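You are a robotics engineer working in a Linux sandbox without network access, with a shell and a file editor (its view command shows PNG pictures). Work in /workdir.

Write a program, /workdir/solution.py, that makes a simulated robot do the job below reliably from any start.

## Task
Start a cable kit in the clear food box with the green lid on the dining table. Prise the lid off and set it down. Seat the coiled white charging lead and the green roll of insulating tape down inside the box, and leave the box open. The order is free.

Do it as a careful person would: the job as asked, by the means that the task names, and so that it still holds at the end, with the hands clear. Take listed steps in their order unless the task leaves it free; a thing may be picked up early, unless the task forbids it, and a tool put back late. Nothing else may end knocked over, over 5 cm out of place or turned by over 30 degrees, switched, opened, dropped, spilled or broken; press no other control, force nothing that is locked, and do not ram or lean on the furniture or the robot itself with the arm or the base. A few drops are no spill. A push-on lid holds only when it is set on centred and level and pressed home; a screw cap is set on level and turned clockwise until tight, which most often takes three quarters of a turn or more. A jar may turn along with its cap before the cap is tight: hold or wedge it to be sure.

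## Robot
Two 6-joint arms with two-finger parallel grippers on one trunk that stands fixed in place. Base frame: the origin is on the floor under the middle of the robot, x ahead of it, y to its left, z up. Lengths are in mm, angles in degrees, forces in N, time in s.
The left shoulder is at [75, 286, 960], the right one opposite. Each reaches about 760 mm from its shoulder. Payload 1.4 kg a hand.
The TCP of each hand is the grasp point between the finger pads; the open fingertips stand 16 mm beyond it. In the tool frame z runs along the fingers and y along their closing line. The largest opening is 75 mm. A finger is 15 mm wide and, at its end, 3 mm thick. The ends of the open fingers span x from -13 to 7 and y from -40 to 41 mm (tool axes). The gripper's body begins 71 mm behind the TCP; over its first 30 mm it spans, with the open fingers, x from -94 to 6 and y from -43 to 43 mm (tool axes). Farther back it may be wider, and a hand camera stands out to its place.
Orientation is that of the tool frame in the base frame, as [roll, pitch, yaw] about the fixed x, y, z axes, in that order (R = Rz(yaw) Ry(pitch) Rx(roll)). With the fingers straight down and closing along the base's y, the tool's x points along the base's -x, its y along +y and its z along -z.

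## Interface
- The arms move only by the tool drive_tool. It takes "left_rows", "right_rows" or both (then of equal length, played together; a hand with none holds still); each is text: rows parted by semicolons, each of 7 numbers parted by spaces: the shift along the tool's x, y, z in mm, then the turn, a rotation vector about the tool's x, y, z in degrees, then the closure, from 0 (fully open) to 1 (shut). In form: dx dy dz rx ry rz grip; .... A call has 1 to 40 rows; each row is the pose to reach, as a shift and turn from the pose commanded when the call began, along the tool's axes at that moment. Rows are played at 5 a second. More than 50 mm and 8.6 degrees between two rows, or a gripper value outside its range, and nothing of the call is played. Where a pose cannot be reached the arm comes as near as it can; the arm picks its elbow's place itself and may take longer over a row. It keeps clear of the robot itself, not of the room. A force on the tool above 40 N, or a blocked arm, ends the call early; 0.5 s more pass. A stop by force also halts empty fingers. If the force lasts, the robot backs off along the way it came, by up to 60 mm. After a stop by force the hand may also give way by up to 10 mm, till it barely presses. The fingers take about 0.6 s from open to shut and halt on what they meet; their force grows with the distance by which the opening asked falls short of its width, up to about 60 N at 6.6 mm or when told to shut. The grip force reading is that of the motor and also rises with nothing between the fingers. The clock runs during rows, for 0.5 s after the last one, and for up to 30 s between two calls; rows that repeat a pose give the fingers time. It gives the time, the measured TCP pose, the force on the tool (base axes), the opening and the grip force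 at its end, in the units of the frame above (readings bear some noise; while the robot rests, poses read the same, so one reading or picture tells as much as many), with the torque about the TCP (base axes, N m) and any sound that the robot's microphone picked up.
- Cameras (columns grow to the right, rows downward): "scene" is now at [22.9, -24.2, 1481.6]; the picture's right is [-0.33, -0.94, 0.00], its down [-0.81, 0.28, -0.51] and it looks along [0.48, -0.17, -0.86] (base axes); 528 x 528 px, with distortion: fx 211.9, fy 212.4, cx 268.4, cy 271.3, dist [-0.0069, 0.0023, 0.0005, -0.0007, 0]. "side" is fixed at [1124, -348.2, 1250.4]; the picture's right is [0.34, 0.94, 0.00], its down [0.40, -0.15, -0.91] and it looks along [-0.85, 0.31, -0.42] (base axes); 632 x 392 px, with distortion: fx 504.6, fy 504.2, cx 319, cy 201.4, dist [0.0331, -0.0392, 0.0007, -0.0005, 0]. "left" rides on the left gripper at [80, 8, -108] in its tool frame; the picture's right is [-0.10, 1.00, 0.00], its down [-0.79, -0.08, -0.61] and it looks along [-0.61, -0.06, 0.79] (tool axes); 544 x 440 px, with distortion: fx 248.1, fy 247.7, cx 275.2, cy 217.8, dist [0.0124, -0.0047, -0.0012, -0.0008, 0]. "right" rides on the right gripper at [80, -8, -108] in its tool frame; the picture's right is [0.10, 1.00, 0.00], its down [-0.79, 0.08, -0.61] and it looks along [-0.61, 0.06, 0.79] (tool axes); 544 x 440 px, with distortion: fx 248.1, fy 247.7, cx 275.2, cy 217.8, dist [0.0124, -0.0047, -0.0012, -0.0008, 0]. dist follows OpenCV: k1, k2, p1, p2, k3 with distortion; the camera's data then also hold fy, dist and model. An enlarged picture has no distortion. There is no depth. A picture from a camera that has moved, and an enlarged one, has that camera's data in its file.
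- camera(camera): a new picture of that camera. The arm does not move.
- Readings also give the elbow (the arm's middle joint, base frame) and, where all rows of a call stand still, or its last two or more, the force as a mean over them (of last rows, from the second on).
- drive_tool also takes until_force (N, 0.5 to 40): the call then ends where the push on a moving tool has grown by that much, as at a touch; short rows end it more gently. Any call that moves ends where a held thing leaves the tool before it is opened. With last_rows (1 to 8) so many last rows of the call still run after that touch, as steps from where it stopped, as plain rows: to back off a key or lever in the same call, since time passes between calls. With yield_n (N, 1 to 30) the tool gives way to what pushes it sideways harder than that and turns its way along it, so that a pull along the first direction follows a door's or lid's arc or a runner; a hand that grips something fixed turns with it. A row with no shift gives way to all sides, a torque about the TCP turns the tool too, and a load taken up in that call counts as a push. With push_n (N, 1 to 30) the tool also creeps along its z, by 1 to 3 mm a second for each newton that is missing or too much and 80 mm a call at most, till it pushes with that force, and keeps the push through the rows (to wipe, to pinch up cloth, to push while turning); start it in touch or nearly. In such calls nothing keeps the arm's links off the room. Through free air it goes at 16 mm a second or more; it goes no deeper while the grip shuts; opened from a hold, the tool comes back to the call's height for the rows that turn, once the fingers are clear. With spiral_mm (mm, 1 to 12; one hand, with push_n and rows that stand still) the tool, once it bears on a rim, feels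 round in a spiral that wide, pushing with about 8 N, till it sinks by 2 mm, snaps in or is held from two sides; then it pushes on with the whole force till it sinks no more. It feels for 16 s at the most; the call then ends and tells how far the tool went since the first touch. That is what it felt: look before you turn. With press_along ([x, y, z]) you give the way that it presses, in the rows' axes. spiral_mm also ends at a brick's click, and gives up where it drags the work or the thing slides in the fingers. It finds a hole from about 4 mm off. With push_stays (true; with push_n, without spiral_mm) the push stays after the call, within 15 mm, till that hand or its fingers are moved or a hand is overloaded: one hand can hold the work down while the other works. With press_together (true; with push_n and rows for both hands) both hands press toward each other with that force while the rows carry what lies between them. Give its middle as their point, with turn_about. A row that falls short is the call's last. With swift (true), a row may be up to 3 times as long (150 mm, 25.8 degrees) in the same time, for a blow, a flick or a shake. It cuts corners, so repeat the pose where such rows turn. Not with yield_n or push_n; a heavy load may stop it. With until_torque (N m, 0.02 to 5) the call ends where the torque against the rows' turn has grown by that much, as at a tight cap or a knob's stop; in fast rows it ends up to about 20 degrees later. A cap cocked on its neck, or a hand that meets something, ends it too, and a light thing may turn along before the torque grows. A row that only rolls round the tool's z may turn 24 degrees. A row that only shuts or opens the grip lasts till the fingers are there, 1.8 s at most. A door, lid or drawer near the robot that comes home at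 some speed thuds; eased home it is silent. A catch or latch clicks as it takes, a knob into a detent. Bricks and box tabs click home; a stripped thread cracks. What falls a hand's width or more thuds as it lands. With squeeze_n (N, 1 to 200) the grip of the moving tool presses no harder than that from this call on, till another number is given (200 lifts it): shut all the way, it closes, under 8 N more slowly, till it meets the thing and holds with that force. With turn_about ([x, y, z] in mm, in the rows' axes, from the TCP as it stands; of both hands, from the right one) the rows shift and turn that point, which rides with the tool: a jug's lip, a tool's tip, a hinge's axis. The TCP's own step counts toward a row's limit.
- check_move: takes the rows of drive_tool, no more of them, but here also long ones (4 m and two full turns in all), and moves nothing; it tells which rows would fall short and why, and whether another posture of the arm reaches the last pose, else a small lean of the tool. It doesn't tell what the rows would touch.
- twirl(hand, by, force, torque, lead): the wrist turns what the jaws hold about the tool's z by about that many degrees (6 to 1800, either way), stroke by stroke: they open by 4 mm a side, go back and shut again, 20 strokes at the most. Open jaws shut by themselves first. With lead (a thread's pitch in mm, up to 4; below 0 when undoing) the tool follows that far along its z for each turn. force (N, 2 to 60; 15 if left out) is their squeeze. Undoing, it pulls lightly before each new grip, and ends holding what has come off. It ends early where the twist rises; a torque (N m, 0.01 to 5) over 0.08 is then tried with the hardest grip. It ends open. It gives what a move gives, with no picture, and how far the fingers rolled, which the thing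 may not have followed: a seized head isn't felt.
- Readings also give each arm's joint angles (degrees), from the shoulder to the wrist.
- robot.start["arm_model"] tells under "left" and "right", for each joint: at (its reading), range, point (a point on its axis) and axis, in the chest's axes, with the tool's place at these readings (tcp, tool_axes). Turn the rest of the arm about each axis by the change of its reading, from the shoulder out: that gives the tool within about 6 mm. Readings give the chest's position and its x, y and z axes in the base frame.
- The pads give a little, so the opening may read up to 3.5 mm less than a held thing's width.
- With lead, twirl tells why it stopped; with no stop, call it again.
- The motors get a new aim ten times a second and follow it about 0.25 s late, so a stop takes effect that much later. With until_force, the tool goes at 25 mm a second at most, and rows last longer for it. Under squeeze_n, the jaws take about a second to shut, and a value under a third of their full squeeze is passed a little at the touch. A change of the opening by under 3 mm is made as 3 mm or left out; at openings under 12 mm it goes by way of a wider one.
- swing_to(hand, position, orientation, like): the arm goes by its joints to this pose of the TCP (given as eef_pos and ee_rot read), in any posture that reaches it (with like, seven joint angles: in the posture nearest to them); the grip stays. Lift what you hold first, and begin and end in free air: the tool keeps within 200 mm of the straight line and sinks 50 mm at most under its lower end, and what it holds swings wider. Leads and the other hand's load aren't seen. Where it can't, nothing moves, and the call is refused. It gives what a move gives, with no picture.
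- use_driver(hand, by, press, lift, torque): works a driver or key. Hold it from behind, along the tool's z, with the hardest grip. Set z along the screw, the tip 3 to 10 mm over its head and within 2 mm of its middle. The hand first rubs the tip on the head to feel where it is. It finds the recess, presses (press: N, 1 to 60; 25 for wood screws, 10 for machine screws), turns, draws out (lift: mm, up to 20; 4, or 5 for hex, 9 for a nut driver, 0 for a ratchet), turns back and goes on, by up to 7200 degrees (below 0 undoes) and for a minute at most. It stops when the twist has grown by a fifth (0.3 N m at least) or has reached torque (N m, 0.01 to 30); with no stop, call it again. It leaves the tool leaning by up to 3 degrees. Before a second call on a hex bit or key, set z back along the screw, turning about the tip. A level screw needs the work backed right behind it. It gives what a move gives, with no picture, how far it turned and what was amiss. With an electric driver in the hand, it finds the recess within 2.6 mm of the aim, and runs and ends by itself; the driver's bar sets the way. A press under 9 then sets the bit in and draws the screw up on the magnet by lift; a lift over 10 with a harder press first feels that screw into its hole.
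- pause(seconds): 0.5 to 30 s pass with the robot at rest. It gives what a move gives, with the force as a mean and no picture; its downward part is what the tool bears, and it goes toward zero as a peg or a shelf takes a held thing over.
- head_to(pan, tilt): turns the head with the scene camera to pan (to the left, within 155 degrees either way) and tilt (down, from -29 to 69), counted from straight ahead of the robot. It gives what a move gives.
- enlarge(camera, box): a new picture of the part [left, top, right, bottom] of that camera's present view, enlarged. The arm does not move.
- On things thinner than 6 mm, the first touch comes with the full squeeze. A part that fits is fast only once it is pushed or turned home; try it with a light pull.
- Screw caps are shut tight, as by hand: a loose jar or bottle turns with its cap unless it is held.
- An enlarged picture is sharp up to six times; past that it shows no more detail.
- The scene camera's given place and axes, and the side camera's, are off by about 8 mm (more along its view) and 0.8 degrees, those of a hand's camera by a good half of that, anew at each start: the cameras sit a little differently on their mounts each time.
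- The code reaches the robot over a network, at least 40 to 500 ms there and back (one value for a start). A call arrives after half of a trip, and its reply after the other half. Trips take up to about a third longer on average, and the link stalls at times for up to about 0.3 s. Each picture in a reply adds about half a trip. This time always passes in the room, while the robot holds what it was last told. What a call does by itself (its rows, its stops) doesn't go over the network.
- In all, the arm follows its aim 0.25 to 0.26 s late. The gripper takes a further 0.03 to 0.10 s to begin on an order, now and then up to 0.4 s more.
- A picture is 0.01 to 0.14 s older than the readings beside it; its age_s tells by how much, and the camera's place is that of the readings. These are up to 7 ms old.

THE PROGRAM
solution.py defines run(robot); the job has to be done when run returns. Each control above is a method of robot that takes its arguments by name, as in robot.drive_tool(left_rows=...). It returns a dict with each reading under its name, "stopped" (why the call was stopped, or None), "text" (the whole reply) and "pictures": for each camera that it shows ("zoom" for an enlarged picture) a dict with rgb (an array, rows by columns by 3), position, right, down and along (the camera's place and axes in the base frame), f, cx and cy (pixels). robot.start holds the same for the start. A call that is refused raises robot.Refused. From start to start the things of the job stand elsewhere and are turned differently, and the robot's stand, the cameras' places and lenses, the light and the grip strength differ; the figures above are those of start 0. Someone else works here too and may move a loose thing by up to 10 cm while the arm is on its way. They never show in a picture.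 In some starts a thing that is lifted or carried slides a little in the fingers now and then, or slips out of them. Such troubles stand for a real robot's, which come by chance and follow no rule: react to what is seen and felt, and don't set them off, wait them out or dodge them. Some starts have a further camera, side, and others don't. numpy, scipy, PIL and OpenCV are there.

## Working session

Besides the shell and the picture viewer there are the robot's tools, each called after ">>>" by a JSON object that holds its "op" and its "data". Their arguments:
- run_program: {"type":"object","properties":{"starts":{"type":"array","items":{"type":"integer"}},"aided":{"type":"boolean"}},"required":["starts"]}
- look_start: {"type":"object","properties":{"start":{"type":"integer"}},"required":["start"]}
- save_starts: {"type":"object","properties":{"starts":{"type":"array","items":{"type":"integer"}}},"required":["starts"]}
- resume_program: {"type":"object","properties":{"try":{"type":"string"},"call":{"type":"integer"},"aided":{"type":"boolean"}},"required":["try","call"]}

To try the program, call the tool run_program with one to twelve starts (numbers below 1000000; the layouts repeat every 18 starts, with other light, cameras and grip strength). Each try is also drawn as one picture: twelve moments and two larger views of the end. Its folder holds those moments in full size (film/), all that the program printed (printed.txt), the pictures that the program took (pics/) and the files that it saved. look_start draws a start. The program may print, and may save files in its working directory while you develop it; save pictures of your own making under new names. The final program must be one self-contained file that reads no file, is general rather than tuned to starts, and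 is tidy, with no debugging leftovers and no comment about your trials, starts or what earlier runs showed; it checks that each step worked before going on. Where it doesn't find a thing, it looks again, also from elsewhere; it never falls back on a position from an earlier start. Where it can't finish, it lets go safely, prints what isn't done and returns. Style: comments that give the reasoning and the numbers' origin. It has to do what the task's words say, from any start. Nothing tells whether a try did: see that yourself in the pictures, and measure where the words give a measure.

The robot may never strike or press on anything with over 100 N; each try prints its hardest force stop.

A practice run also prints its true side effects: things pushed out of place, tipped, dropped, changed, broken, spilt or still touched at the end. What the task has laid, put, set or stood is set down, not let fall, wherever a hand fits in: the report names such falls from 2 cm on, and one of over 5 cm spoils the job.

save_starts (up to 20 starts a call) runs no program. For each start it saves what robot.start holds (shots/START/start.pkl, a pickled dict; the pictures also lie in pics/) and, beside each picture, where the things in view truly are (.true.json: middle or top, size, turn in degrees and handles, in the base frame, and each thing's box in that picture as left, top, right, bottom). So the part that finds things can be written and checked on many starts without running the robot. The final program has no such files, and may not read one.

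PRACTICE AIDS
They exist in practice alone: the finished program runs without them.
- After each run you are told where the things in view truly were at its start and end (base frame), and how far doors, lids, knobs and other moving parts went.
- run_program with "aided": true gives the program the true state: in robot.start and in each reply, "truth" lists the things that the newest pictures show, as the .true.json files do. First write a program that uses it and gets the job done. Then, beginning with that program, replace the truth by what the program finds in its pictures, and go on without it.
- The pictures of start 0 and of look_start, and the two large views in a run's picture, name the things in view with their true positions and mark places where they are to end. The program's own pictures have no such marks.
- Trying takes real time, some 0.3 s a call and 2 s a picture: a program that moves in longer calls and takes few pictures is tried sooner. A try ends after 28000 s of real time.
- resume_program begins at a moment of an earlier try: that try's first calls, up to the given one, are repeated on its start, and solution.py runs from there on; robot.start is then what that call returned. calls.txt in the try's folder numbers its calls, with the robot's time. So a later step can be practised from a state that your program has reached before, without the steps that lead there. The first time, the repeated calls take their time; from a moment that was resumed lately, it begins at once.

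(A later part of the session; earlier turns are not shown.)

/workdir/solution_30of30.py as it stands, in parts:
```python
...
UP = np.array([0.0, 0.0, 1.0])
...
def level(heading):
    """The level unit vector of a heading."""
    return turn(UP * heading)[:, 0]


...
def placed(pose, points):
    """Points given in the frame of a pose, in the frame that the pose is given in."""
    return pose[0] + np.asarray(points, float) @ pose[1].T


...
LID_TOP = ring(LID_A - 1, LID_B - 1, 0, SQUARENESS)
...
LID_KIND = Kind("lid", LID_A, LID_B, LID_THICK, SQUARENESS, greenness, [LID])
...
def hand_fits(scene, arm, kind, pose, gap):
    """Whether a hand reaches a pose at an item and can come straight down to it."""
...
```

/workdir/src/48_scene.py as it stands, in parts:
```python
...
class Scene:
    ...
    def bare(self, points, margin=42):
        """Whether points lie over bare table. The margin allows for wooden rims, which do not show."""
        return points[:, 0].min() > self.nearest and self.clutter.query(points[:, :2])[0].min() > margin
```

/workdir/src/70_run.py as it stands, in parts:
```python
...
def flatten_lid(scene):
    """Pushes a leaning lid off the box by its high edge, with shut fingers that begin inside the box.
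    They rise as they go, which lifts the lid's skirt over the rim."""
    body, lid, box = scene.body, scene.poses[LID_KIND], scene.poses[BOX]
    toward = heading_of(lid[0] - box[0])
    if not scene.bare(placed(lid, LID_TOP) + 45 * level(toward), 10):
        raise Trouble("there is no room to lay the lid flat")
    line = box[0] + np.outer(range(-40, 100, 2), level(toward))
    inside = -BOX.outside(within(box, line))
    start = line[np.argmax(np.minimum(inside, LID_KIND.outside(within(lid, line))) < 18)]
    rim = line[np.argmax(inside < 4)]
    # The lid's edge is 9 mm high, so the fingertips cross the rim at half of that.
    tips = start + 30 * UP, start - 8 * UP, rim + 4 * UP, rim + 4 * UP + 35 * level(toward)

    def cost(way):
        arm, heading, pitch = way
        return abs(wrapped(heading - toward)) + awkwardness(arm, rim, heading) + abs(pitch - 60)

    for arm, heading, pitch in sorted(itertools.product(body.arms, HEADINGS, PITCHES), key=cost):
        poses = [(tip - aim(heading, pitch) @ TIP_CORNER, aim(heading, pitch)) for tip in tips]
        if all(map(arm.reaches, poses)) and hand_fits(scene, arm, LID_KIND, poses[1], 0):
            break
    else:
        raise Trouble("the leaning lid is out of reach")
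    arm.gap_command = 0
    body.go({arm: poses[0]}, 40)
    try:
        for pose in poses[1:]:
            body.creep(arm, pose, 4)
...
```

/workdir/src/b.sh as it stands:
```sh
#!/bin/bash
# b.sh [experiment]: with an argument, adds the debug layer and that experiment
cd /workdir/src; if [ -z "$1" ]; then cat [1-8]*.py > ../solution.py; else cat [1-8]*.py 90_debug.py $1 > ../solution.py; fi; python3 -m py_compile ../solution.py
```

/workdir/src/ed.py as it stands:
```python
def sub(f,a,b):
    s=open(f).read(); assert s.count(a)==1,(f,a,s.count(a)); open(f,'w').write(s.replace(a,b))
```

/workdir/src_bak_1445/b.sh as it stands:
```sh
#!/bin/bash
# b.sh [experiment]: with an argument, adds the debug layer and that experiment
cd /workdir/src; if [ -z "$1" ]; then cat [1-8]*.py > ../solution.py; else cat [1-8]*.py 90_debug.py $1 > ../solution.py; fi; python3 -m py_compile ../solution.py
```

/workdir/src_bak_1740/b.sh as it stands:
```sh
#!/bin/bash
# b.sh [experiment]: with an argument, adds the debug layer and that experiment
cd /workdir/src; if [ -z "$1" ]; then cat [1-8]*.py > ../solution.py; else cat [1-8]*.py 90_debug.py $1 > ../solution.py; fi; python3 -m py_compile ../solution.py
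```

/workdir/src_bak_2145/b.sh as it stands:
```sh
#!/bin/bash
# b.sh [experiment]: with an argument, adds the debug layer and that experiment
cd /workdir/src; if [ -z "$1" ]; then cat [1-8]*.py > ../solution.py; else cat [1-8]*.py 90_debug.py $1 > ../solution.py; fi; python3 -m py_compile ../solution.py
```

>>> {"op": "resume_program", "data": {"try": "074_start4", "call": 82, "aided": true}}

```text
start 4: the program ran to its end; ended at 262 s after 103 calls; force stops 0; side effects: none; picture: runs/086_start4/film.png
truly, at the start (base frame, mm): food box middle [530.0, 50.0, 795.0], turned 0.0 degrees; coiled charging lead middle [647.0, -231.0, 771.0], turned -40.0 degrees; insulating tape middle [500.0, 252.0, 769.0], turned -52.0 degrees; lid middle [530.0, 50.0, 828.0], turned 0.0 degrees
truly, at the end (base frame, mm): food box middle [541.0, 41.0, 795.0], turned 1.0 degrees; coiled charging lead middle [567.0, 49.0, 775.0], turned -15.0 degrees; food box top [541.0, 41.0, 764.0], turned 1.0 degrees; insulating tape middle [495.0, 19.0, 773.0], turned -45.0 degrees; lid middle [546.0, -107.0, 765.0], turned -7.0 degrees
truly, parts that move: salt mill top turns from 0 (shut) to 360 (open) degrees: 0 at the start, 0 to 0 on the way, 0 at the end; pepper mill top turns from 0 (shut) to 360 (open) degrees: 0 at the start, 0 to 0 on the way, 0 at the end; wallet flap turns from 0 (shut) to 175 (open) degrees: -0 at the start, -0 to -0 on the way, -0 at the end
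1, 795] y-40 t1
[123] r [ 649.5 -236.7  878.5] F[-8  1 -1] g67   coil [650, -230, 872] y-40 t1
[124] r [552.   45.3 869.7] F[-8 -4 -2] g67   coil [551, 46, 862] y-16 t0
[127] r [549.1  43.9 846.5] F[-2 -1 -1] g67   coil [550, 44, 839] y-16 t1
[128] r [549.5  45.1 853. ] F[8 4 0] g67   coil [550, 46, 845] y-16 t1
[129] r [551.4  46.  823.7] F[-2  0  1] g67   coil [552, 47, 817] y-16 t0
[130] r [548.3  44.9 817. ] F[7 4 0] g67   coil [549, 46, 809] y-16 t1
[131] r [569.2  52.7 818.5] F[-9 -4  0] g67   box [532, 45, 795] y-2 t0 | coil [560, 51, 799] y-16 t1
[132] r [567.3  45.9 798.9] F[12  7 -2] g67   box [533, 45, 795] y-2 t0 | coil [565, 48, 790] y-16 t0
[133] r [568.6  47.  808.6] F[ 2  1 -1] g67   coil [567, 50, 800] y-16 t0
[134] r [575.4  51.8 794.1] F[-5 -4  2] g67   box [539, 44, 795] y-1 t0 | coil [573, 53, 787] y-16 t2
[135] r [571.6  49.8 782.9] F[3 3 0] g67   box [541, 44, 795] y-1 t0 | coil [568, 51, 775] y-16 t0
[136] r [571.7  50.7 782.5] F[9 5 1] g75   box [544, 42, 795] y1 t0 | coil [571, 50, 775] y-15 t0
<< [140] pack  
[147] SEEN lid [ 550 -106  773] -7 box [548  43 833] 1 lead [577  54 790] 72 tape [507 254 783] 0
>> [147] pack  tape (33 left [508.  27. 787.] [500.  19. 787.] -15 68 -22) -15 68
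[161] l [506.5 276.3 780.7] F[-1  0  2] g16   tape [501, 250, 770] y-49 t1
[162] l [501.7 277.2 798.4] F[ 0  0 -2] g16   tape [496, 251, 787] y-49 t2
[164] l [502.2 277.3 863.4] F[ 0  0 -2] g16   tape [497, 251, 853] y-49 t2
[165] l [507.5  51.6 878.9] F[-5  4 -1] g15   tape [503, 27, 868] y-48 t2
[168] l [506.8  51.7 866.4] F[1 0 2] g15   tape [502, 27, 855] y-48 t2
[169] l [506.6  50.8 863.6] F[-1  1  1] g15   tape [502, 26, 853] y-48 t2
[170] l [506.3  50.8 828.7] F[1 1 2] g15   tape [501, 26, 818] y-48 t2
[171] l [497.7  44.3 817.2] F[ 2 -1  1] g15   box [543, 42, 795] y1 t0 | coil [569, 50, 775] y-15 t0 | tape [493, 20, 806] y-48 t2
[173] l [500.2  41.  793.2] F[1 1 2] g15   box [542, 41, 795] y1 t0 | coil [568, 49, 775] y-15 t0 | tape [496, 16, 782] y-48 t2
[174] l [499.2  41.9 788.4] F[-2  2  2] g15   box [541, 41, 795] y1 t0 | coil [567, 49, 775] y-15 t0 | tape [495, 17, 777] y-48 t2
[175] l [499.   42.  787.4] F[-4  3  0] g24   tape [496, 18, 773] y-45 t0
[176] l [493.5  44.7 800.9] F[ 0  1 -4] g24   tape [495, 19, 773] y-45 t0
<< [178] pack  
   fit 185 tape 0.54 [-3.4 -0.7 -0. ]
[185] SEEN lid [ 550 -106  773] -7 box [544  42 833] 1 lead [573  52 790] 68 tape [500  20 787] 0
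The lid is off, and the lead and the tape lie in the open box.
```

```bash
cd /workdir; head -30 runs/086_start4/printed.txt | cut -c1-180
```

```text
box [531, 44, 795] y-2 t0 | lid [543, -64, 801] y1 t33 | coil [647, -231, 771] y-40 t0 | tape [500, 252, 769] y-52 t0
[88] SEEN lid [550 -65 804] 1 box [535  46 833] -2 lead [ 650 -231  786] 50 tape [507 254 783] 0
>> [88] flatten_lid 
[92] l [542.3 -15.1 855.1] F[-7  4 -1] g0   lid [544, -85, 806] y-2 t37
[93] l [546.9 -48.8 855. ] F[-6  5  0] g0   lid [545, -118, 805] y-7 t37
[95] l [548.5 -50.3 885.7] F[-1  2  0] g0   lid [546, -107, 765] y-7 t0
<< [98] flatten_lid  
[105] SEEN lid [ 550 -106  773] -7 box [535  46 833] -2 lead [ 650 -231  786] 50 tape [507 254 783] -0
>> [105] pack  lead (31 right [551.  51. 790.] [571.  54. 790.] 75 52 0) 50 52
[119] r [ 645.3 -238.3  777.6] F[2 0 1] g75   coil [647, -232, 771] y-40 t0
[120] r [ 645.3 -238.3  777.7] F[0 0 0] g67   coil [647, -231, 771] y-40 t0
[121] r [ 646.4 -235.6  801.6] F[6 0 0] g67   coil [648, -231, 795] y-40 t1
[123] r [ 649.5 -236.7  878.5] F[-8  1 -1] g67   coil [650, -230, 872] y-40 t1
[124] r [552.   45.3 869.7] F[-8 -4 -2] g67   coil [551, 46, 862] y-16 t0
[127] r [549.1  43.9 846.5] F[-2 -1 -1] g67   coil [550, 44, 839] y-16 t1
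[128] r [549.5  45.1 853. ] F[8 4 0] g67   coil [550, 46, 845] y-16 t1
[129] r [551.4  46.  823.7] F[-2  0  1] g67   coil [552, 47, 817] y-16 t0
[130] r [548.3  44.9 817. ] F[7 4 0] g67   coil [549, 46, 809] y-16 t1
[131] r [569.2  52.7 818.5] F[-9 -4  0] g67   box [532, 45, 795] y-2 t0 | coil [560, 51, 799] y-16 t1
[132] r [567.3  45.9 798.9] F[12  7 -2] g67   box [533, 45, 795] y-2 t0 | coil [565, 48, 790] y-16 t0
[133] r [568.6  47.  808.6] F[ 2  1 -1] g67   coil [567, 50, 800] y-16 t0
[134] r [575.4  51.8 794.1] F[-5 -4  2] g67   box [539, 44, 795] y-1 t0 | coil [573, 53, 787] y-16 t2
[135] r [571.6  49.8 782.9] F[3 3 0] g67   box [541, 44, 795] y-1 t0 | coil [568, 51, 775] y-16 t0
[136] r [571.7  50.7 782.5] F[9 5 1] g75   box [544, 42, 795] y1 t0 | coil [571, 50, 775] y-15 t0
<< [140] pack  
[147] SEEN lid [ 550 -106  773] -7 box [548  43 833] 1 lead [577  54 790] 72 tape [507 254 783] 0
>> [147] pack  tape (33 left [508.  27. 787.] [500.  19. 787.] -15 68 -22) -15 68
[161] l [506.5 276.3 780.7] F[-1  0  2] g16   tape [501, 250, 770] y-49 t1
[162] l [501.7 277.2 798.4] F[ 0  0 -2] g16   tape [496, 251, 787] y-49 t2
[164] l [502.2 277.3 863.4] F[ 0  0 -2] g16   tape [497, 251, 853] y-49 t2
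```

View /workdir/runs/086_start4/film.png

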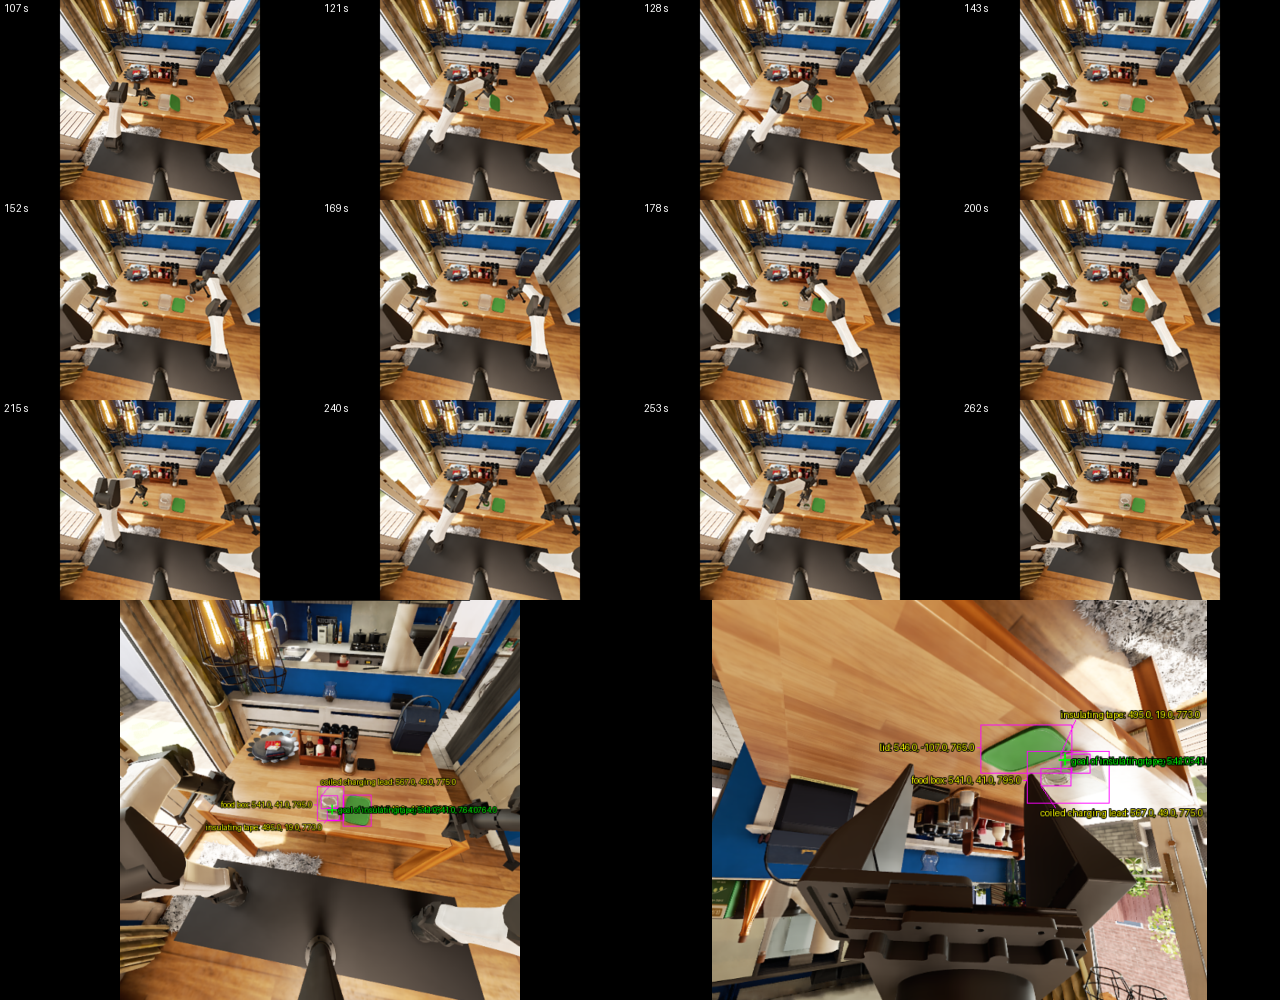

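```bash
cd /workdir/src; python3 - <<'E'
from ed import sub
sub('70_run.py','''    They rise as they go, which lifts the lid's skirt over the rim."""''','''    They lift its skirt over the rim, and outside they take the edge down toward the table."""''')
sub('70_run.py','''    if not scene.bare(placed(lid, LID_TOP) + 45 * level(toward), 10):''','''    if not scene.bare(placed(lid, LID_TOP) + 80 * level(toward), 10):  # the push, and 20 for sinking''')
sub('70_run.py','''    # The lid's edge is 9 mm high, so the fingertips cross the rim at half of that.
    tips = start + 30 * UP, start - 8 * UP, rim + 4 * UP, rim + 4 * UP + 35 * level(toward)
''','''    # The fingertips cross the rim at half the lid's thickness, and sink as far as the camera allows.
    tips = [start + 30 * UP, start - 8 * UP]
    tips += [rim + out * level(toward) + up * UP for out, up in ((0, 4), (25, 4), (50, -42))]
''')
sub('70_run.py','''        if all(map(arm.reaches, poses)) and hand_fits(scene, arm, LID_KIND, poses[1], 0):''','''        if all(hand_fits(scene, arm, LID_KIND, poses[i], 0) for i in (1, -1)):''')
E
./b.sh x44.py
```

```text
(no output)
```

>>> {"op": "resume_program", "data": {"try": "074_start4", "call": 82, "aided": true}}

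```text
start 4: the program ran to its end; ended at 267 s after 104 calls; force stops 0; side effects: none; picture: runs/087_start4/film.png
truly, at the start (base frame, mm): food box middle [530.0, 50.0, 795.0], turned 0.0 degrees; coiled charging lead middle [647.0, -231.0, 771.0], turned -40.0 degrees; insulating tape middle [500.0, 252.0, 769.0], turned -52.0 degrees; lid middle [530.0, 50.0, 828.0], turned 0.0 degrees
truly, at the end (base frame, mm): food box middle [539.0, 41.0, 795.0], turned 0.0 degrees; coiled charging lead middle [567.0, 50.0, 775.0], turned -15.0 degrees; food box top [539.0, 41.0, 764.0], turned 0.0 degrees; insulating tape middle [492.0, 19.0, 773.0], turned -53.0 degrees; lid middle [542.0, -90.0, 765.0], turned -2.0 degrees
truly, parts that move: salt mill top turns from 0 (shut) to 360 (open) degrees: 0 at the start, 0 to 0 on the way, 0 at the end; pepper mill top turns from 0 (shut) to 360 (open) degrees: 0 at the start, 0 to 0 on the way, 0 at the end; wallet flap turns from 0 (shut) to 175 (open) degrees: -0 at the start, -0 to -0 on the way, -0 at the end
5.3  869.3] F[-6  0 -1] g67   coil [647, -231, 862] y-40 t0
[126] r [550.3  48.2 872. ] F[6 4 0] g67   coil [549, 46, 863] y-16 t0
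[129] r [549.5  48.9 850.3] F[8 4 0] g67   coil [549, 47, 841] y-16 t1
[130] r [548.9  48.5 854.2] F[11  5  0] g67   coil [548, 47, 845] y-16 t1
[131] r [550.2  48.7 826.2] F[-5 -2 -1] g67   coil [550, 48, 818] y-16 t1
[132] r [548.7  47.8 819.6] F[6 4 0] g67   coil [548, 46, 811] y-16 t1
[133] r [570.1  56.7 824.2] F[-8 -4 -1] g67   box [531, 45, 795] y-2 t0 | coil [558, 52, 799] y-16 t1
[134] r [564.7  50.4 801.1] F[11  6 -2] g67   box [532, 46, 795] y-2 t0 | coil [562, 51, 793] y-16 t0
[135] r [568.   52.  812.6] F[ 9  6 -2] g67   coil [567, 54, 808] y-16 t2
[136] r [571.4  53.7 789. ] F[1 1 2] g67   box [536, 45, 795] y-1 t0 | coil [568, 54, 781] y-16 t1
[137] r [569.7  52.2 783.2] F[-7 -4  1] g67   box [537, 44, 795] y-1 t0 | coil [567, 53, 775] y-16 t1
[138] r [570.5  52.9 783.3] F[-3 -1  0] g75   box [541, 42, 795] y0 t0 | lid [542, -90, 765] y-2 t0 | coil [569, 51, 775] y-15 t0
<< [143] pack  
[150] SEEN lid [546 -89 773] -3 box [545  43 833] 0 lead [575  52 790] 77 tape [507 254 783] -0
>> [150] pack  tape (35 left [505.  27. 787.] [497.  19. 787.] -15 68 -22) -15 68
[161] l [504.9 276.3 781.2] F[-1  1  2] g15   tape [500, 251, 770] y-52 t0
[162] l [502.9 277.1 799.7] F[ 4  0 -2] g15   tape [497, 251, 788] y-52 t1
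[164] l [503.1 277.3 863.2] F[ 1 -1 -3] g15   tape [497, 251, 851] y-52 t1
[165] l [504.4  52.2 879.4] F[-7  5 -2] g15   tape [500, 28, 868] y-52 t0
[168] l [503.7  51.6 866.6] F[1 0 2] g15   tape [499, 27, 855] y-52 t0
[169] l [502.2  50.7 859.6] F[-6  4 -1] g15   tape [497, 26, 847] y-52 t1
[170] l [505.7  48.5 834.5] F[2 0 2] g15   tape [501, 24, 823] y-52 t0
[171] l [502.1  51.6 826.1] F[-6  3  0] g15   tape [497, 27, 814] y-52 t0
[172] l [496.   42.5 822.9] F[2 0 0] g15   tape [491, 18, 811] y-52 t0
[173] l [498.3  41.6 792.7] F[1 0 1] g15   box [540, 42, 795] y0 t0 | coil [568, 51, 775] y-15 t0 | tape [494, 17, 781] y-52 t1
[174] l [497.1  41.9 789.7] F[0 0 2] g15   box [539, 41, 795] y0 t0 | coil [567, 50, 775] y-15 t0 | tape [493, 17, 778] y-52 t1
[175] l [496.8  42.3 788.2] F[-2  1  1] g24   tape [493, 17, 773] y-55 t0
[176] l [490.9  44.9 801.1] F[ 3 -2 -3] g24   tape [492, 19, 773] y-53 t0
<< [179] pack  
   fit 186 tape 0.53 [-3.4 -2.5  0. ]
[186] SEEN lid [546 -90 773] -2 box [542  42 833] 0 lead [573  51 790] 69 tape [496  20 787] 0
The lid is off, and the lead and the tape lie in the open box.
```

```bash
cd /workdir; head -14 runs/087_start4/printed.txt | cut -c1-180
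```

```text
box [531, 44, 795] y-2 t0 | lid [543, -64, 801] y1 t33 | coil [647, -231, 771] y-40 t0 | tape [500, 252, 769] y-52 t0
[88] SEEN lid [550 -65 804] 1 box [535  46 833] -2 lead [ 650 -231  786] 50 tape [507 254 783] 0
>> [88] flatten_lid 
[92] l [539.9 -13.1 854.1] F[-8  6 -1] g0   lid [544, -78, 800] y0 t31
[93] l [542.3 -37.7 855.6] F[-6  5  0] g0   lid [541, -89, 765] y-2 t0
<< [100] flatten_lid  
[107] SEEN lid [545 -88 773] -2 box [535  45 833] -2 lead [ 650 -231  786] 50 tape [507 254 783] -0
>> [107] pack  lead (31 right [551.  51. 790.] [571.  54. 790.] 75 52 0) 50 52
[123] r [ 646.3 -234.9  798.2] F[-1 -1 -1] g67   coil [646, -231, 790] y-40 t1
[124] camera coil [646, -231, 791] y-40 t1
[125] r [ 648.  -235.3  869.3] F[-6  0 -1] g67   coil [647, -231, 862] y-40 t0
[126] r [550.3  48.2 872. ] F[6 4 0] g67   coil [549, 46, 863] y-16 t0
[129] r [549.5  48.9 850.3] F[8 4 0] g67   coil [549, 47, 841] y-16 t1
[130] r [548.9  48.5 854.2] F[11  5  0] g67   coil [548, 47, 845] y-16 t1
```

```bash
cd /workdir/src; ./b.sh; cd ..; cp -r src src_bak_0100; wc -l solution.py; awk 'length>108' solution.py | wc -l; grep -n "Dbg\|pickle\|open(\|truth\|RESUME" solution.py; python3 -m pyflakes solution.py 2>/dev/null; sed -n '/^def flatten_lid/,/^def left_to_do/p' solution.py; sed -n '/^def find_lid/,/^def at_height/p' solution.py; ls runs | tail -4
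```

```text
1716 solution.py
0
def flatten_lid(scene):
    """Pushes a leaning lid off the box by its high edge, with shut fingers that begin inside the box.
    They lift its skirt over the rim, and outside they take the edge down toward the table."""
    body, lid, box = scene.body, scene.poses[LID_KIND], scene.poses[BOX]
    toward = heading_of(lid[0] - box[0])
    if not scene.bare(placed(lid, LID_TOP) + 80 * level(toward), 10):  # the push, and 20 for sinking
        raise Trouble("there is no room to lay the lid flat")
    line = box[0] + np.outer(range(-40, 100, 2), level(toward))
    inside = -BOX.outside(within(box, line))
    start = line[np.argmax(np.minimum(inside, LID_KIND.outside(within(lid, line))) < 18)]
    rim = line[np.argmax(inside < 4)]
    # The fingertips cross the rim at half the lid's thickness, and sink as far as the camera allows.
    tips = [start + 30 * UP, start - 8 * UP]
    tips += [rim + out * level(toward) + up * UP for out, up in ((0, 4), (25, 4), (50, -42))]

    def cost(way):
        arm, heading, pitch = way
        return abs(wrapped(heading - toward)) + awkwardness(arm, rim, heading) + abs(pitch - 60)

    for arm, heading, pitch in sorted(itertools.product(body.arms, HEADINGS, PITCHES), key=cost):
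        poses = [(tip - aim(heading, pitch) @ TIP_CORNER, aim(heading, pitch)) for tip in tips]
        if all(hand_fits(scene, arm, LID_KIND, poses[i], 0) for i in (1, -1)):
            break
    else:
        raise Trouble("the leaning lid is out of reach")
    arm.gap_command = 0
    body.go({arm: poses[0]}, 40)
    try:
        for pose in poses[1:]:
            body.creep(arm, pose, 4)
    finally:
        let_go(body, arm, 0)


def left_to_do(scene):
def find_lid(body, whole, height, loose=False):
    """The lid, its top near a height, as the head sees it or else a hand: pose, rays and view.
    A loose lid is tried on the table, on the box, and leaning with each of its sides raised."""
    middle = WORK_MIDDLE + height * UP
    for view, place in itertools.chain([(whole, middle)], side_views(body, middle)):
        rough = lid_in_plan(view, place, 520)
        if rough is None or not view.shows(placed(rough, LID)).all():
            continue
        if view is whole:
            view = body.look_closely(whole, rough[0], 130)
        # The distance is free in the fit, and a hand's lean is less sure than the head's.
        heights = (body.table + LID_THICK, body.table + SHUT_HEIGHT) if loose else (height,)
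        spread = [30] * 3 + [3 if view.arm else 0.5] * 2 + [10]
        fits = [fit_lid(view, at_height(view, rough, z), spread) for z in heights]
        for spin in ([25, 0, 0], [-25, 0, 0], [0, 25, 0], [0, -25, 0]) if loose else ():
            raised = fit_lid(view, (rough[0], rough[1] @ turn(spin)), [30] * 3 + [10] * 3)
            fits.append(raised if raised and sloping(raised[0]) else None)
        if any(fits):  # a slope is one more freedom, so it has to explain clearly more of the outline
            fit = max(filter(None, fits), key=lambda fit: len(fit[1]) / (1.3 if sloping(fit[0]) else 1))
            return *fit, view
    raise Trouble("the green lid is nowhere to be seen")


def at_height(view, pose, height):
084_start7
085_start4
086_start4
087_start4
```

>>> {"op": "run_program", "data": {"starts": [216,217,218,219,220,221,222,223,224,225,226,227], "aided": false}}

```text
start 216: the program ran to its end; ended at 241 s after 171 calls; force stops 0; side effects: none; picture: runs/088_start216/film.png
truly, at the start (base frame, mm): food box middle [530.0, -50.0, 795.0], turned 0.0 degrees; coiled charging lead middle [524.0, -319.0, 771.0], turned -144.0 degrees; insulating tape middle [530.0, 107.0, 769.0], turned -125.0 degrees; lid middle [530.0, -50.0, 828.0], turned 0.0 degrees
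truly, at the end (base frame, mm): food box middle [532.0, -61.0, 795.0], turned 2.0 degrees; coiled charging lead middle [560.0, -67.0, 775.0], turned -19.0 degrees; food box top [532.0, -61.0, 764.0], turned 2.0 degrees; insulating tape middle [486.0, -41.0, 773.0], turned -109.0 degrees
truly, parts that move: salt mill top turns from 0 (shut) to 360 (open) degrees: 0 at the start, 0 to 0 on the way, 0 at the end; pepper mill top turns from 0 (shut) to 360 (open) degrees: 0 at the start, 0 to 0 on the way, 0 at the end; wallet flap turns from 0 (shut) to 175 (open) degrees: -0 at the start, -0 to -0 on the way, -0 at the end
The lid is off, and the lead and the tape lie in the open box.

start 217: the program ran to its end; ended at 271 s after 196 calls; force stops 0; side effects: none; picture: runs/088_start217/film.png
truly, at the start (base frame, mm): food box middle [530.0, 0.0, 795.0], turned 0.0 degrees; coiled charging lead middle [589.0, -289.0, 771.0], turned 52.0 degrees; insulating tape middle [563.0, 191.0, 769.0], turned -39.0 degrees; lid middle [530.0, 0.0, 828.0], turned 0.0 degrees
truly, at the end (base frame, mm): food box middle [532.0, -11.0, 795.0], turned 5.0 degrees; coiled charging lead middle [564.0, -9.0, 775.0], turned -178.0 degrees; food box top [532.0, -11.0, 764.0], turned 5.0 degrees; insulating tape middle [485.0, -26.0, 773.0], turned -37.0 degrees
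truly, parts that move: salt mill top turns from 0 (shut) to 360 (open) degrees: 0 at the start, 0 to 0 on the way, 0 at the end; pepper mill top turns from 0 (shut) to 360 (open) degrees: 0 at the start, 0 to 0 on the way, 0 at the end; wallet flap turns from 0 (shut) to 175 (open) degrees: -0 at the start, -0 to -0 on the way, -0 at the end
Trouble: the lead is not where it was seen.
The lid is off, and the lead and the tape lie in the open box.

start 218: the program ran to its end; ended at 252 s after 177 calls; force stops 0; side effects: none; picture: runs/088_start218/film.png
truly, at the start (base frame, mm): food box middle [480.0, -50.0, 795.0], turned 0.0 degrees; coiled charging lead middle [594.0, -291.0, 771.0], turned 135.0 degrees; insulating tape middle [568.0, 164.0, 769.0], turned 135.0 degrees; lid middle [480.0, -50.0, 828.0], turned 0.0 degrees
truly, at the end (base frame, mm): food box middle [482.0, -56.0, 795.0], turned 1.0 degrees; coiled charging lead middle [506.0, -64.0, 775.0], turned 147.0 degrees; food box top [482.0, -56.0, 764.0], turned 1.0 degrees; insulating tape middle [437.0, -34.0, 773.0], turned 149.0 degrees; lid middle [484.0, 259.0, 765.0], turned 31.0 degrees
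truly, parts that move: salt mill top turns from 0 (shut) to 360 (open) degrees: 0 at the start, 0 to 0 on the way, 0 at the end; pepper mill top turns from 0 (shut) to 360 (open) degrees: 0 at the start, 0 to 0 on the way, 0 at the end; wallet flap turns from 0 (shut) to 175 (open) degrees: -0 at the start, -0 to -0 on the way, -0 at the end
The lid is off, and the lead and the tape lie in the open box.

start 219: the program ran to its end; ended at 287 s after 185 calls; force stops 0; side effects: none; picture: runs/088_start219/film.png
truly, at the start (base frame, mm): food box middle [530.0, -50.0, 795.0], turned 0.0 degrees; coiled charging lead middle [471.0, -281.0, 771.0], turned -86.0 degrees; insulating tape middle [579.0, 76.0, 769.0], turned 140.0 degrees; lid middle [530.0, -50.0, 828.0], turned 0.0 degrees
truly, at the end (base frame, mm): food box middle [530.0, -56.0, 795.0], turned 2.0 degrees; coiled charging lead middle [557.0, -60.0, 775.0], turned -33.0 degrees; food box top [530.0, -56.0, 764.0], turned 2.0 degrees; insulating tape middle [485.0, -34.0, 773.0], turned 146.0 degrees; lid middle [541.0, 203.0, 765.0], turned 31.0 degrees
truly, parts that move: salt mill top turns from 0 (shut) to 360 (open) degrees: 0 at the start, 0 to 0 on the way, 0 at the end; pepper mill top turns from 0 (shut) to 360 (open) degrees: 0 at the start, 0 to 0 on the way, 0 at the end; wallet flap turns from 0 (shut) to 175 (open) degrees: -0 at the start, -0 to -0 on the way, -0 at the end
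The lid is off, and the lead and the tape lie in the open box.

start 220: the program ran to its end; ended at 324 s after 182 calls; force stops 0; side effects: none; picture: runs/088_start220/film.png
truly, at the start (base frame, mm): food box middle [530.0, 50.0, 795.0], turned 0.0 degrees; coiled charging lead middle [647.0, -231.0, 771.0], turned -40.0 degrees; food box top [530.0, 50.0, 764.0], turned 0.0 degrees; insulating tape middle [500.0, 252.0, 769.0], turned -52.0 degrees; lid middle [530.0, 50.0, 828.0], turned 0.0 degrees
truly, at the end (base frame, mm): food box middle [537.0, 42.0, 795.0], turned -1.0 degrees; coiled charging lead middle [561.0, 51.0, 775.0], turned -17.0 degrees; food box top [537.0, 42.0, 764.0], turned -1.0 degrees; insulating tape middle [490.0, 24.0, 773.0], turned -48.0 degrees
truly, parts that move: salt mill top turns from 0 (shut) to 360 (open) degrees: 0 at the start, 0 to 0 on the way, 0 at the end; pepper mill top turns from 0 (shut) to 360 (open) degrees: 0 at the start, 0 to 0 on the way, 0 at the end; wallet flap turns from 0 (shut) to 175 (open) degrees: -0 at the start, -0 to -0 on the way, -0 at the end
The lid is off, and the lead and the tape lie in the open box.

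start 221: the program ran to its end; ended at 364 s after 200 calls; force stops 0; side effects: none; picture: runs/088_start221/film.png
truly, at the start (base frame, mm): food box middle [530.0, 50.0, 795.0], turned 0.0 degrees; coiled charging lead middle [512.0, -82.0, 771.0], turned 33.0 degrees; insulating tape middle [505.0, 199.0, 769.0], turned 36.0 degrees; lid middle [530.0, 50.0, 828.0], turned 0.0 degrees
truly, at the end (base frame, mm): food box middle [525.0, 43.0, 795.0], turned 3.0 degrees; coiled charging lead middle [554.0, 42.0, 775.0], turned -20.0 degrees; food box top [525.0, 43.0, 764.0], turned 3.0 degrees; insulating tape middle [479.0, 64.0, 773.0], turned 23.0 degrees
truly, parts that move: salt mill top turns from 0 (shut) to 360 (open) degrees: 0 at the start, 0 to 0 on the way, 0 at the end; pepper mill top turns from 0 (shut) to 360 (open) degrees: 0 at the start, 0 to 0 on the way, 0 at the end; wallet flap turns from 0 (shut) to 175 (open) degrees: -0 at the start, -0 to -0 on the way, -0 at the end
Trouble: an arm was stopped on its way.
The lid is off, and the lead and the tape lie in the open box.

start 222: the program ran to its end; ended at 311 s after 180 calls; force stops 0; side effects: none; picture: runs/088_start222/film.png
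truly, at the start (base frame, mm): food box middle [530.0, 50.0, 795.0], turned 0.0 degrees; coiled charging lead middle [534.0, -101.0, 771.0], turned 180.0 degrees; insulating tape middle [482.0, 187.0, 769.0], turned -99.0 degrees; lid middle [530.0, 50.0, 828.0], turned 0.0 degrees
truly, at the end (base frame, mm): food box middle [531.0, 58.0, 795.0], turned 0.0 degrees; coiled charging lead middle [555.0, 62.0, 775.0], turned 168.0 degrees; food box top [531.0, 58.0, 764.0], turned 0.0 degrees; insulating tape middle [484.0, 79.0, 773.0], turned -107.0 degrees
truly, parts that move: salt mill top turns from 0 (shut) to 360 (open) degrees: 0 at the start, 0 to 0 on the way, 0 at the end; pepper mill top turns from 0 (shut) to 360 (open) degrees: 0 at the start, 0 to 0 on the way, 0 at the end; wallet flap turns from 0 (shut) to 175 (open) degrees: -0 at the start, -0 to -0 on the way, -0 at the end
The lid is off, and the lead and the tape lie in the open box.

start 223: the program ran to its end; ended at 229 s after 169 calls; force stops 0; side effects: none; picture: runs/088_start223/film.png
truly, at the start (base frame, mm): food box middle [480.0, 50.0, 795.0], turned 0.0 degrees; coiled charging lead middle [540.0, -131.0, 771.0], turned 87.0 degrees; insulating tape middle [501.0, 291.0, 769.0], turned 7.0 degrees; lid middle [480.0, 50.0, 828.0], turned 0.0 degrees
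truly, at the end (base frame, mm): food box middle [482.0, 40.0, 795.0], turned 1.0 degrees; coiled charging lead middle [507.0, 33.0, 775.0], turned 155.0 degrees; food box top [482.0, 40.0, 764.0], turned 1.0 degrees; insulating tape middle [439.0, 61.0, 773.0], turned 6.0 degrees
truly, parts that move: salt mill top turns from 0 (shut) to 360 (open) degrees: 0 at the start, 0 to 0 on the way, 0 at the end; pepper mill top turns from 0 (shut) to 360 (open) degrees: 0 at the start, 0 to 0 on the way, 0 at the end; wallet flap turns from 0 (shut) to 175 (open) degrees: -0 at the start, -0 to -0 on the way, -0 at the end
The lid is off, and the lead and the tape lie in the open box.

start 224: the program ran to its end; ended at 345 s after 194 calls; force stops 0; side effects: none; picture: runs/088_start224/film.png
truly, at the start (base frame, mm): food box middle [480.0, -50.0, 795.0], turned 0.0 degrees; coiled charging lead middle [591.0, -207.0, 771.0], turned -133.0 degrees; insulating tape middle [492.0, 139.0, 769.0], turned -121.0 degrees; lid middle [480.0, -50.0, 828.0], turned 0.0 degrees
truly, at the end (base frame, mm): food box middle [478.0, -54.0, 795.0], turned 1.0 degrees; coiled charging lead middle [503.0, -60.0, 775.0], turned -24.0 degrees; food box top [478.0, -54.0, 764.0], turned 1.0 degrees; insulating tape middle [435.0, -34.0, 773.0], turned -107.0 degrees
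truly, parts that move: salt mill top turns from 0 (shut) to 360 (open) degrees: 0 at the start, 0 to 0 on the way, 0 at the end; pepper mill top turns from 0 (shut) to 360 (open) degrees: 0 at the start, 0 to 0 on the way, 0 at the end; wallet flap turns from 0 (shut) to 175 (open) degrees: -0 at the start, -0 to -0 on the way, -0 at the end
Trouble: a finger came down on the lead.
The lid is off, and the lead and the tape lie in the open box.

start 225: the program ran to its end; ended at 357 s after 262 calls; force stops 0; side effects: none; picture: runs/088_start225/film.png
truly, at the start (base frame, mm): food box middle [480.0, 50.0, 795.0], turned 0.0 degrees; coiled charging lead middle [614.0, -157.0, 771.0], turned -96.0 degrees; food box top [480.0, 50.0, 764.0], turned 0.0 degrees; insulating tape middle [418.0, 346.0, 769.0], turned -42.0 degrees; lid middle [480.0, 50.0, 828.0], turned 0.0 degrees
truly, at the end (base frame, mm): food box middle [490.0, 44.0, 795.0], turned -2.0 degrees; coiled charging lead middle [516.0, 37.0, 775.0], turned -41.0 degrees; food box top [490.0, 44.0, 764.0], turned -2.0 degrees; insulating tape middle [445.0, 65.0, 773.0], turned -50.0 degrees; lid middle [533.0, 244.0, 765.0], turned 29.0 degrees
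truly, parts that move: salt mill top turns from 0 (shut) to 360 (open) degrees: 0 at the start, 0 to 0 on the way, 0 at the end; pepper mill top turns from 0 (shut) to 360 (open) degrees: 0 at the start, 0 to 0 on the way, 0 at the end; wallet flap turns from 0 (shut) to 175 (open) degrees: -0 at the start, -0 to -0 on the way, -0 at the end
Trouble: the lid's seal has not given.
Trouble: the lid's seal has not given.
Trouble: the tape is not where it was seen.
The lid is off, and the lead and the tape lie in the open box.

start 226: the program ran to its end; ended at 276 s after 200 calls; force stops 0; side effects: none; picture: runs/088_start226/film.png
truly, at the start (base frame, mm): food box middle [530.0, 0.0, 795.0], turned 0.0 degrees; coiled charging lead middle [479.0, -248.0, 771.0], turned -130.0 degrees; insulating tape middle [454.0, 127.0, 769.0], turned -132.0 degrees; lid middle [530.0, 0.0, 828.0], turned 0.0 degrees
truly, at the end (base frame, mm): food box middle [542.0, 3.0, 795.0], turned 5.0 degrees; coiled charging lead middle [564.0, 15.0, 775.0], turned -10.0 degrees; food box top [542.0, 3.0, 764.0], turned 5.0 degrees; insulating tape middle [496.0, -20.0, 773.0], turned -119.0 degrees; lid middle [650.0, -170.0, 765.0], turned -30.0 degrees
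truly, parts that move: salt mill top turns from 0 (shut) to 360 (open) degrees: 0 at the start, 0 to 0 on the way, 0 at the end; pepper mill top turns from 0 (shut) to 360 (open) degrees: 0 at the start, 0 to 0 on the way, 0 at the end; wallet flap turns from 0 (shut) to 175 (open) degrees: -0 at the start, -0 to -0 on the way, -0 at the end
The lid is off, and the lead and the tape lie in the open box.

start 227: the program ran to its end; ended at 342 s after 260 calls; force stops 0; side effects: none; picture: runs/088_start227/film.png
truly, at the start (base frame, mm): food box middle [480.0, 0.0, 795.0], turned 0.0 degrees; coiled charging lead middle [449.0, -195.0, 771.0], turned 92.0 degrees; insulating tape middle [385.0, 220.0, 769.0], turned 174.0 degrees; lid middle [480.0, 0.0, 828.0], turned 0.0 degrees
truly, at the end (base frame, mm): food box middle [474.0, 2.0, 795.0], turned -3.0 degrees; coiled charging lead middle [497.0, -9.0, 775.0], turned 147.0 degrees; food box top [474.0, 2.0, 764.0], turned -3.0 degrees; insulating tape middle [431.0, 23.0, 773.0], turned 166.0 degrees; lid middle [551.0, 186.0, 765.0], turned 32.0 degrees
truly, parts that move: salt mill top turns from 0 (shut) to 360 (open) degrees: 0 at the start, 0 to 0 on the way, 0 at the end; pepper mill top turns from 0 (shut) to 360 (open) degrees: 0 at the start, 0 to 0 on the way, 0 at the end; wallet flap turns from 0 (shut) to 175 (open) degrees: -0 at the start, -0 to -0 on the way, -0 at the end
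Trouble: the lid's seal has not given.
The lid is off, and the lead and the tape lie in the open box.
```

```bash
cd /workdir; cp solution.py solution_088.py; cat dev/ends.py; python3 dev/ends.py 088; cat runs/088_start221/calls.txt | tr '\n' ';' | sed 's/ s drive_tool//g' | cut -c1-3000; ls runs/088_start221
```

```text
import cv2,numpy as np,glob,sys
runs=sorted(sum([glob.glob(f'/workdir/runs/{p}_start*') for p in sys.argv[1:]],[]))
ims=[]
for r in runs:
    ps=sorted(glob.glob(r+'/pics/*.png'),key=lambda p:int(p.split('/')[-1].split('_')[0]))
    k=max(i for i,p in enumerate(ps) if p.endswith('_scene.png'))
    for p in ps[k+1:k+2]+ps[-1:]:
        im=cv2.resize(cv2.imread(p),(320,320),interpolation=cv2.INTER_AREA); cv2.putText(im,r.split('start')[1],(5,24),0,0.8,(255,0,0),2); ims.append(im)
while len(ims)%6: ims.append(ims[0]*0)
cv2.imwrite('/tmp/t.png',np.vstack([np.hstack(ims[i:i+6]) for i in range(0,len(ims),6)]))
1 1.4;2 1.8 s enlarge;3 2.5 s enlarge;4 4.7;5 5.2 s enlarge;6 6.0 s enlarge;7 8.4;8 11.9;9 12.3 s camera;10 13.1 s enlarge;11 16.5;12 17.0 s camera;13 17.9 s camera;14 21.6;15 22.1 s camera;16 23.0 s camera;17 27.4;18 27.9 s camera;19 28.8 s camera;20 32.4;21 32.9 s camera;22 33.8 s camera;23 36.7;24 37.1 s camera;25 38.0 s camera;26 41.4;27 41.9 s camera;28 42.8 s camera;29 48.3;30 50.1;31 50.6 s camera;32 51.3 s enlarge;33 54.5 s enlarge;34 56.0 s enlarge;35 60.9;36 62.9;37 64.5;38 64.9 s camera;39 67.2;40 67.7 s camera;41 69.4;42 69.9 s camera;43 72.2;44 74.3;45 75.9;46 78.2;47 79.7;48 82.3;49 84.3;50 87.5;51 88.0 s camera;52 88.7 s enlarge;53 89.4 s enlarge;54 91.0 s enlarge;55 96.6;56 97.1 s camera;57 99.9;58 101.5;59 101.9 s camera;60 104.3;61 105.8;62 106.3 s camera;63 108.5;64 110.2;65 111.8;66 113.3;67 114.9;68 116.5;69 118.1;70 119.6;71 121.3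;72 122.9;73 124.5;74 126.1;75 128.9;76 130.9;77 133.1;78 135.3;79 140.4;80 140.8 s camera;81 141.5 s enlarge;82 143.6 s enlarge;83 145.1 s enlarge;84 150.1;85 150.6 s camera;86 153.2;87 154.7;88 156.3;89 156.7 s camera;90 159.1;91 160.7;92 162.3;93 162.8 s camera;94 165.2;95 166.8;96 168.3;97 170.3;98 172.9;99 173.4 s camera;100 174.6 s camera;101 179.1;102 181.5;103 182.0 s camera;104 185.6;105 187.2;106 189.5;107 191.4;108 193.6;109 195.2;110 196.8;111 199.4;112 203.5;113 204.0 s camera;114 204.7 s enlarge;115 207.4 s enlarge;116 208.8 s enlarge;117 210.6 s enlarge;118 216.5;119 218.7;120 220.2;121 220.7 s camera;122 223.0;123 224.6;124 225.0 s camera;125 226.9;126 228.4;127 228.9 s camera;128 230.9;129 232.4;130 234.6;131 236.2;132 238.1;133 240.1;134 240.6 s camera;135 243.7;136 246.9;137 247.4 s camera;138 248.3 s enlarge;139 250.4;140 251.9;141 253.9;142 255.5;143 256.9;144 258.6;145 261.6;146 263.2;147 264.8;148 266.4;149 267.9;150 269.5;151 271.8;152 274.0;153 275.6;154 278.2;155 280.2;156 284.4;157 284.8 s camera;158 285.6 s enlarge;159 288.9 s enlarge;160 290.1 s enlarge;161 292.4 s enlarge;162 298.2;163 300.1;164 301.7;165 302.2 s camera;166 304.5;167 304.9 s camera;168 306.7;169 308.3;170 308.7 s camera;171 310.4;172 312.0;173 314.2;174 315.8;175 318.1;176 320.1;177 320.6 s camera;178 323.5;179 326.7;180 327.1 s camera;181 327.9 s enlarge;182 329.9;183 331.4;184 333.4;185 335.0;186 336.6;187 339.2;188 340.8;189 342.6;190 344.7;191 346.3;192 347.9;193 350.4;194 352.4;195 356.2;196 356.7 s camera;197 357.5 s enlarge;198 360.5 s enlarge;199 361.8 s enlarge;200 364.0 s enlarge;
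calls.txt
film
film.png
pics
printed.txt
solution.py
```

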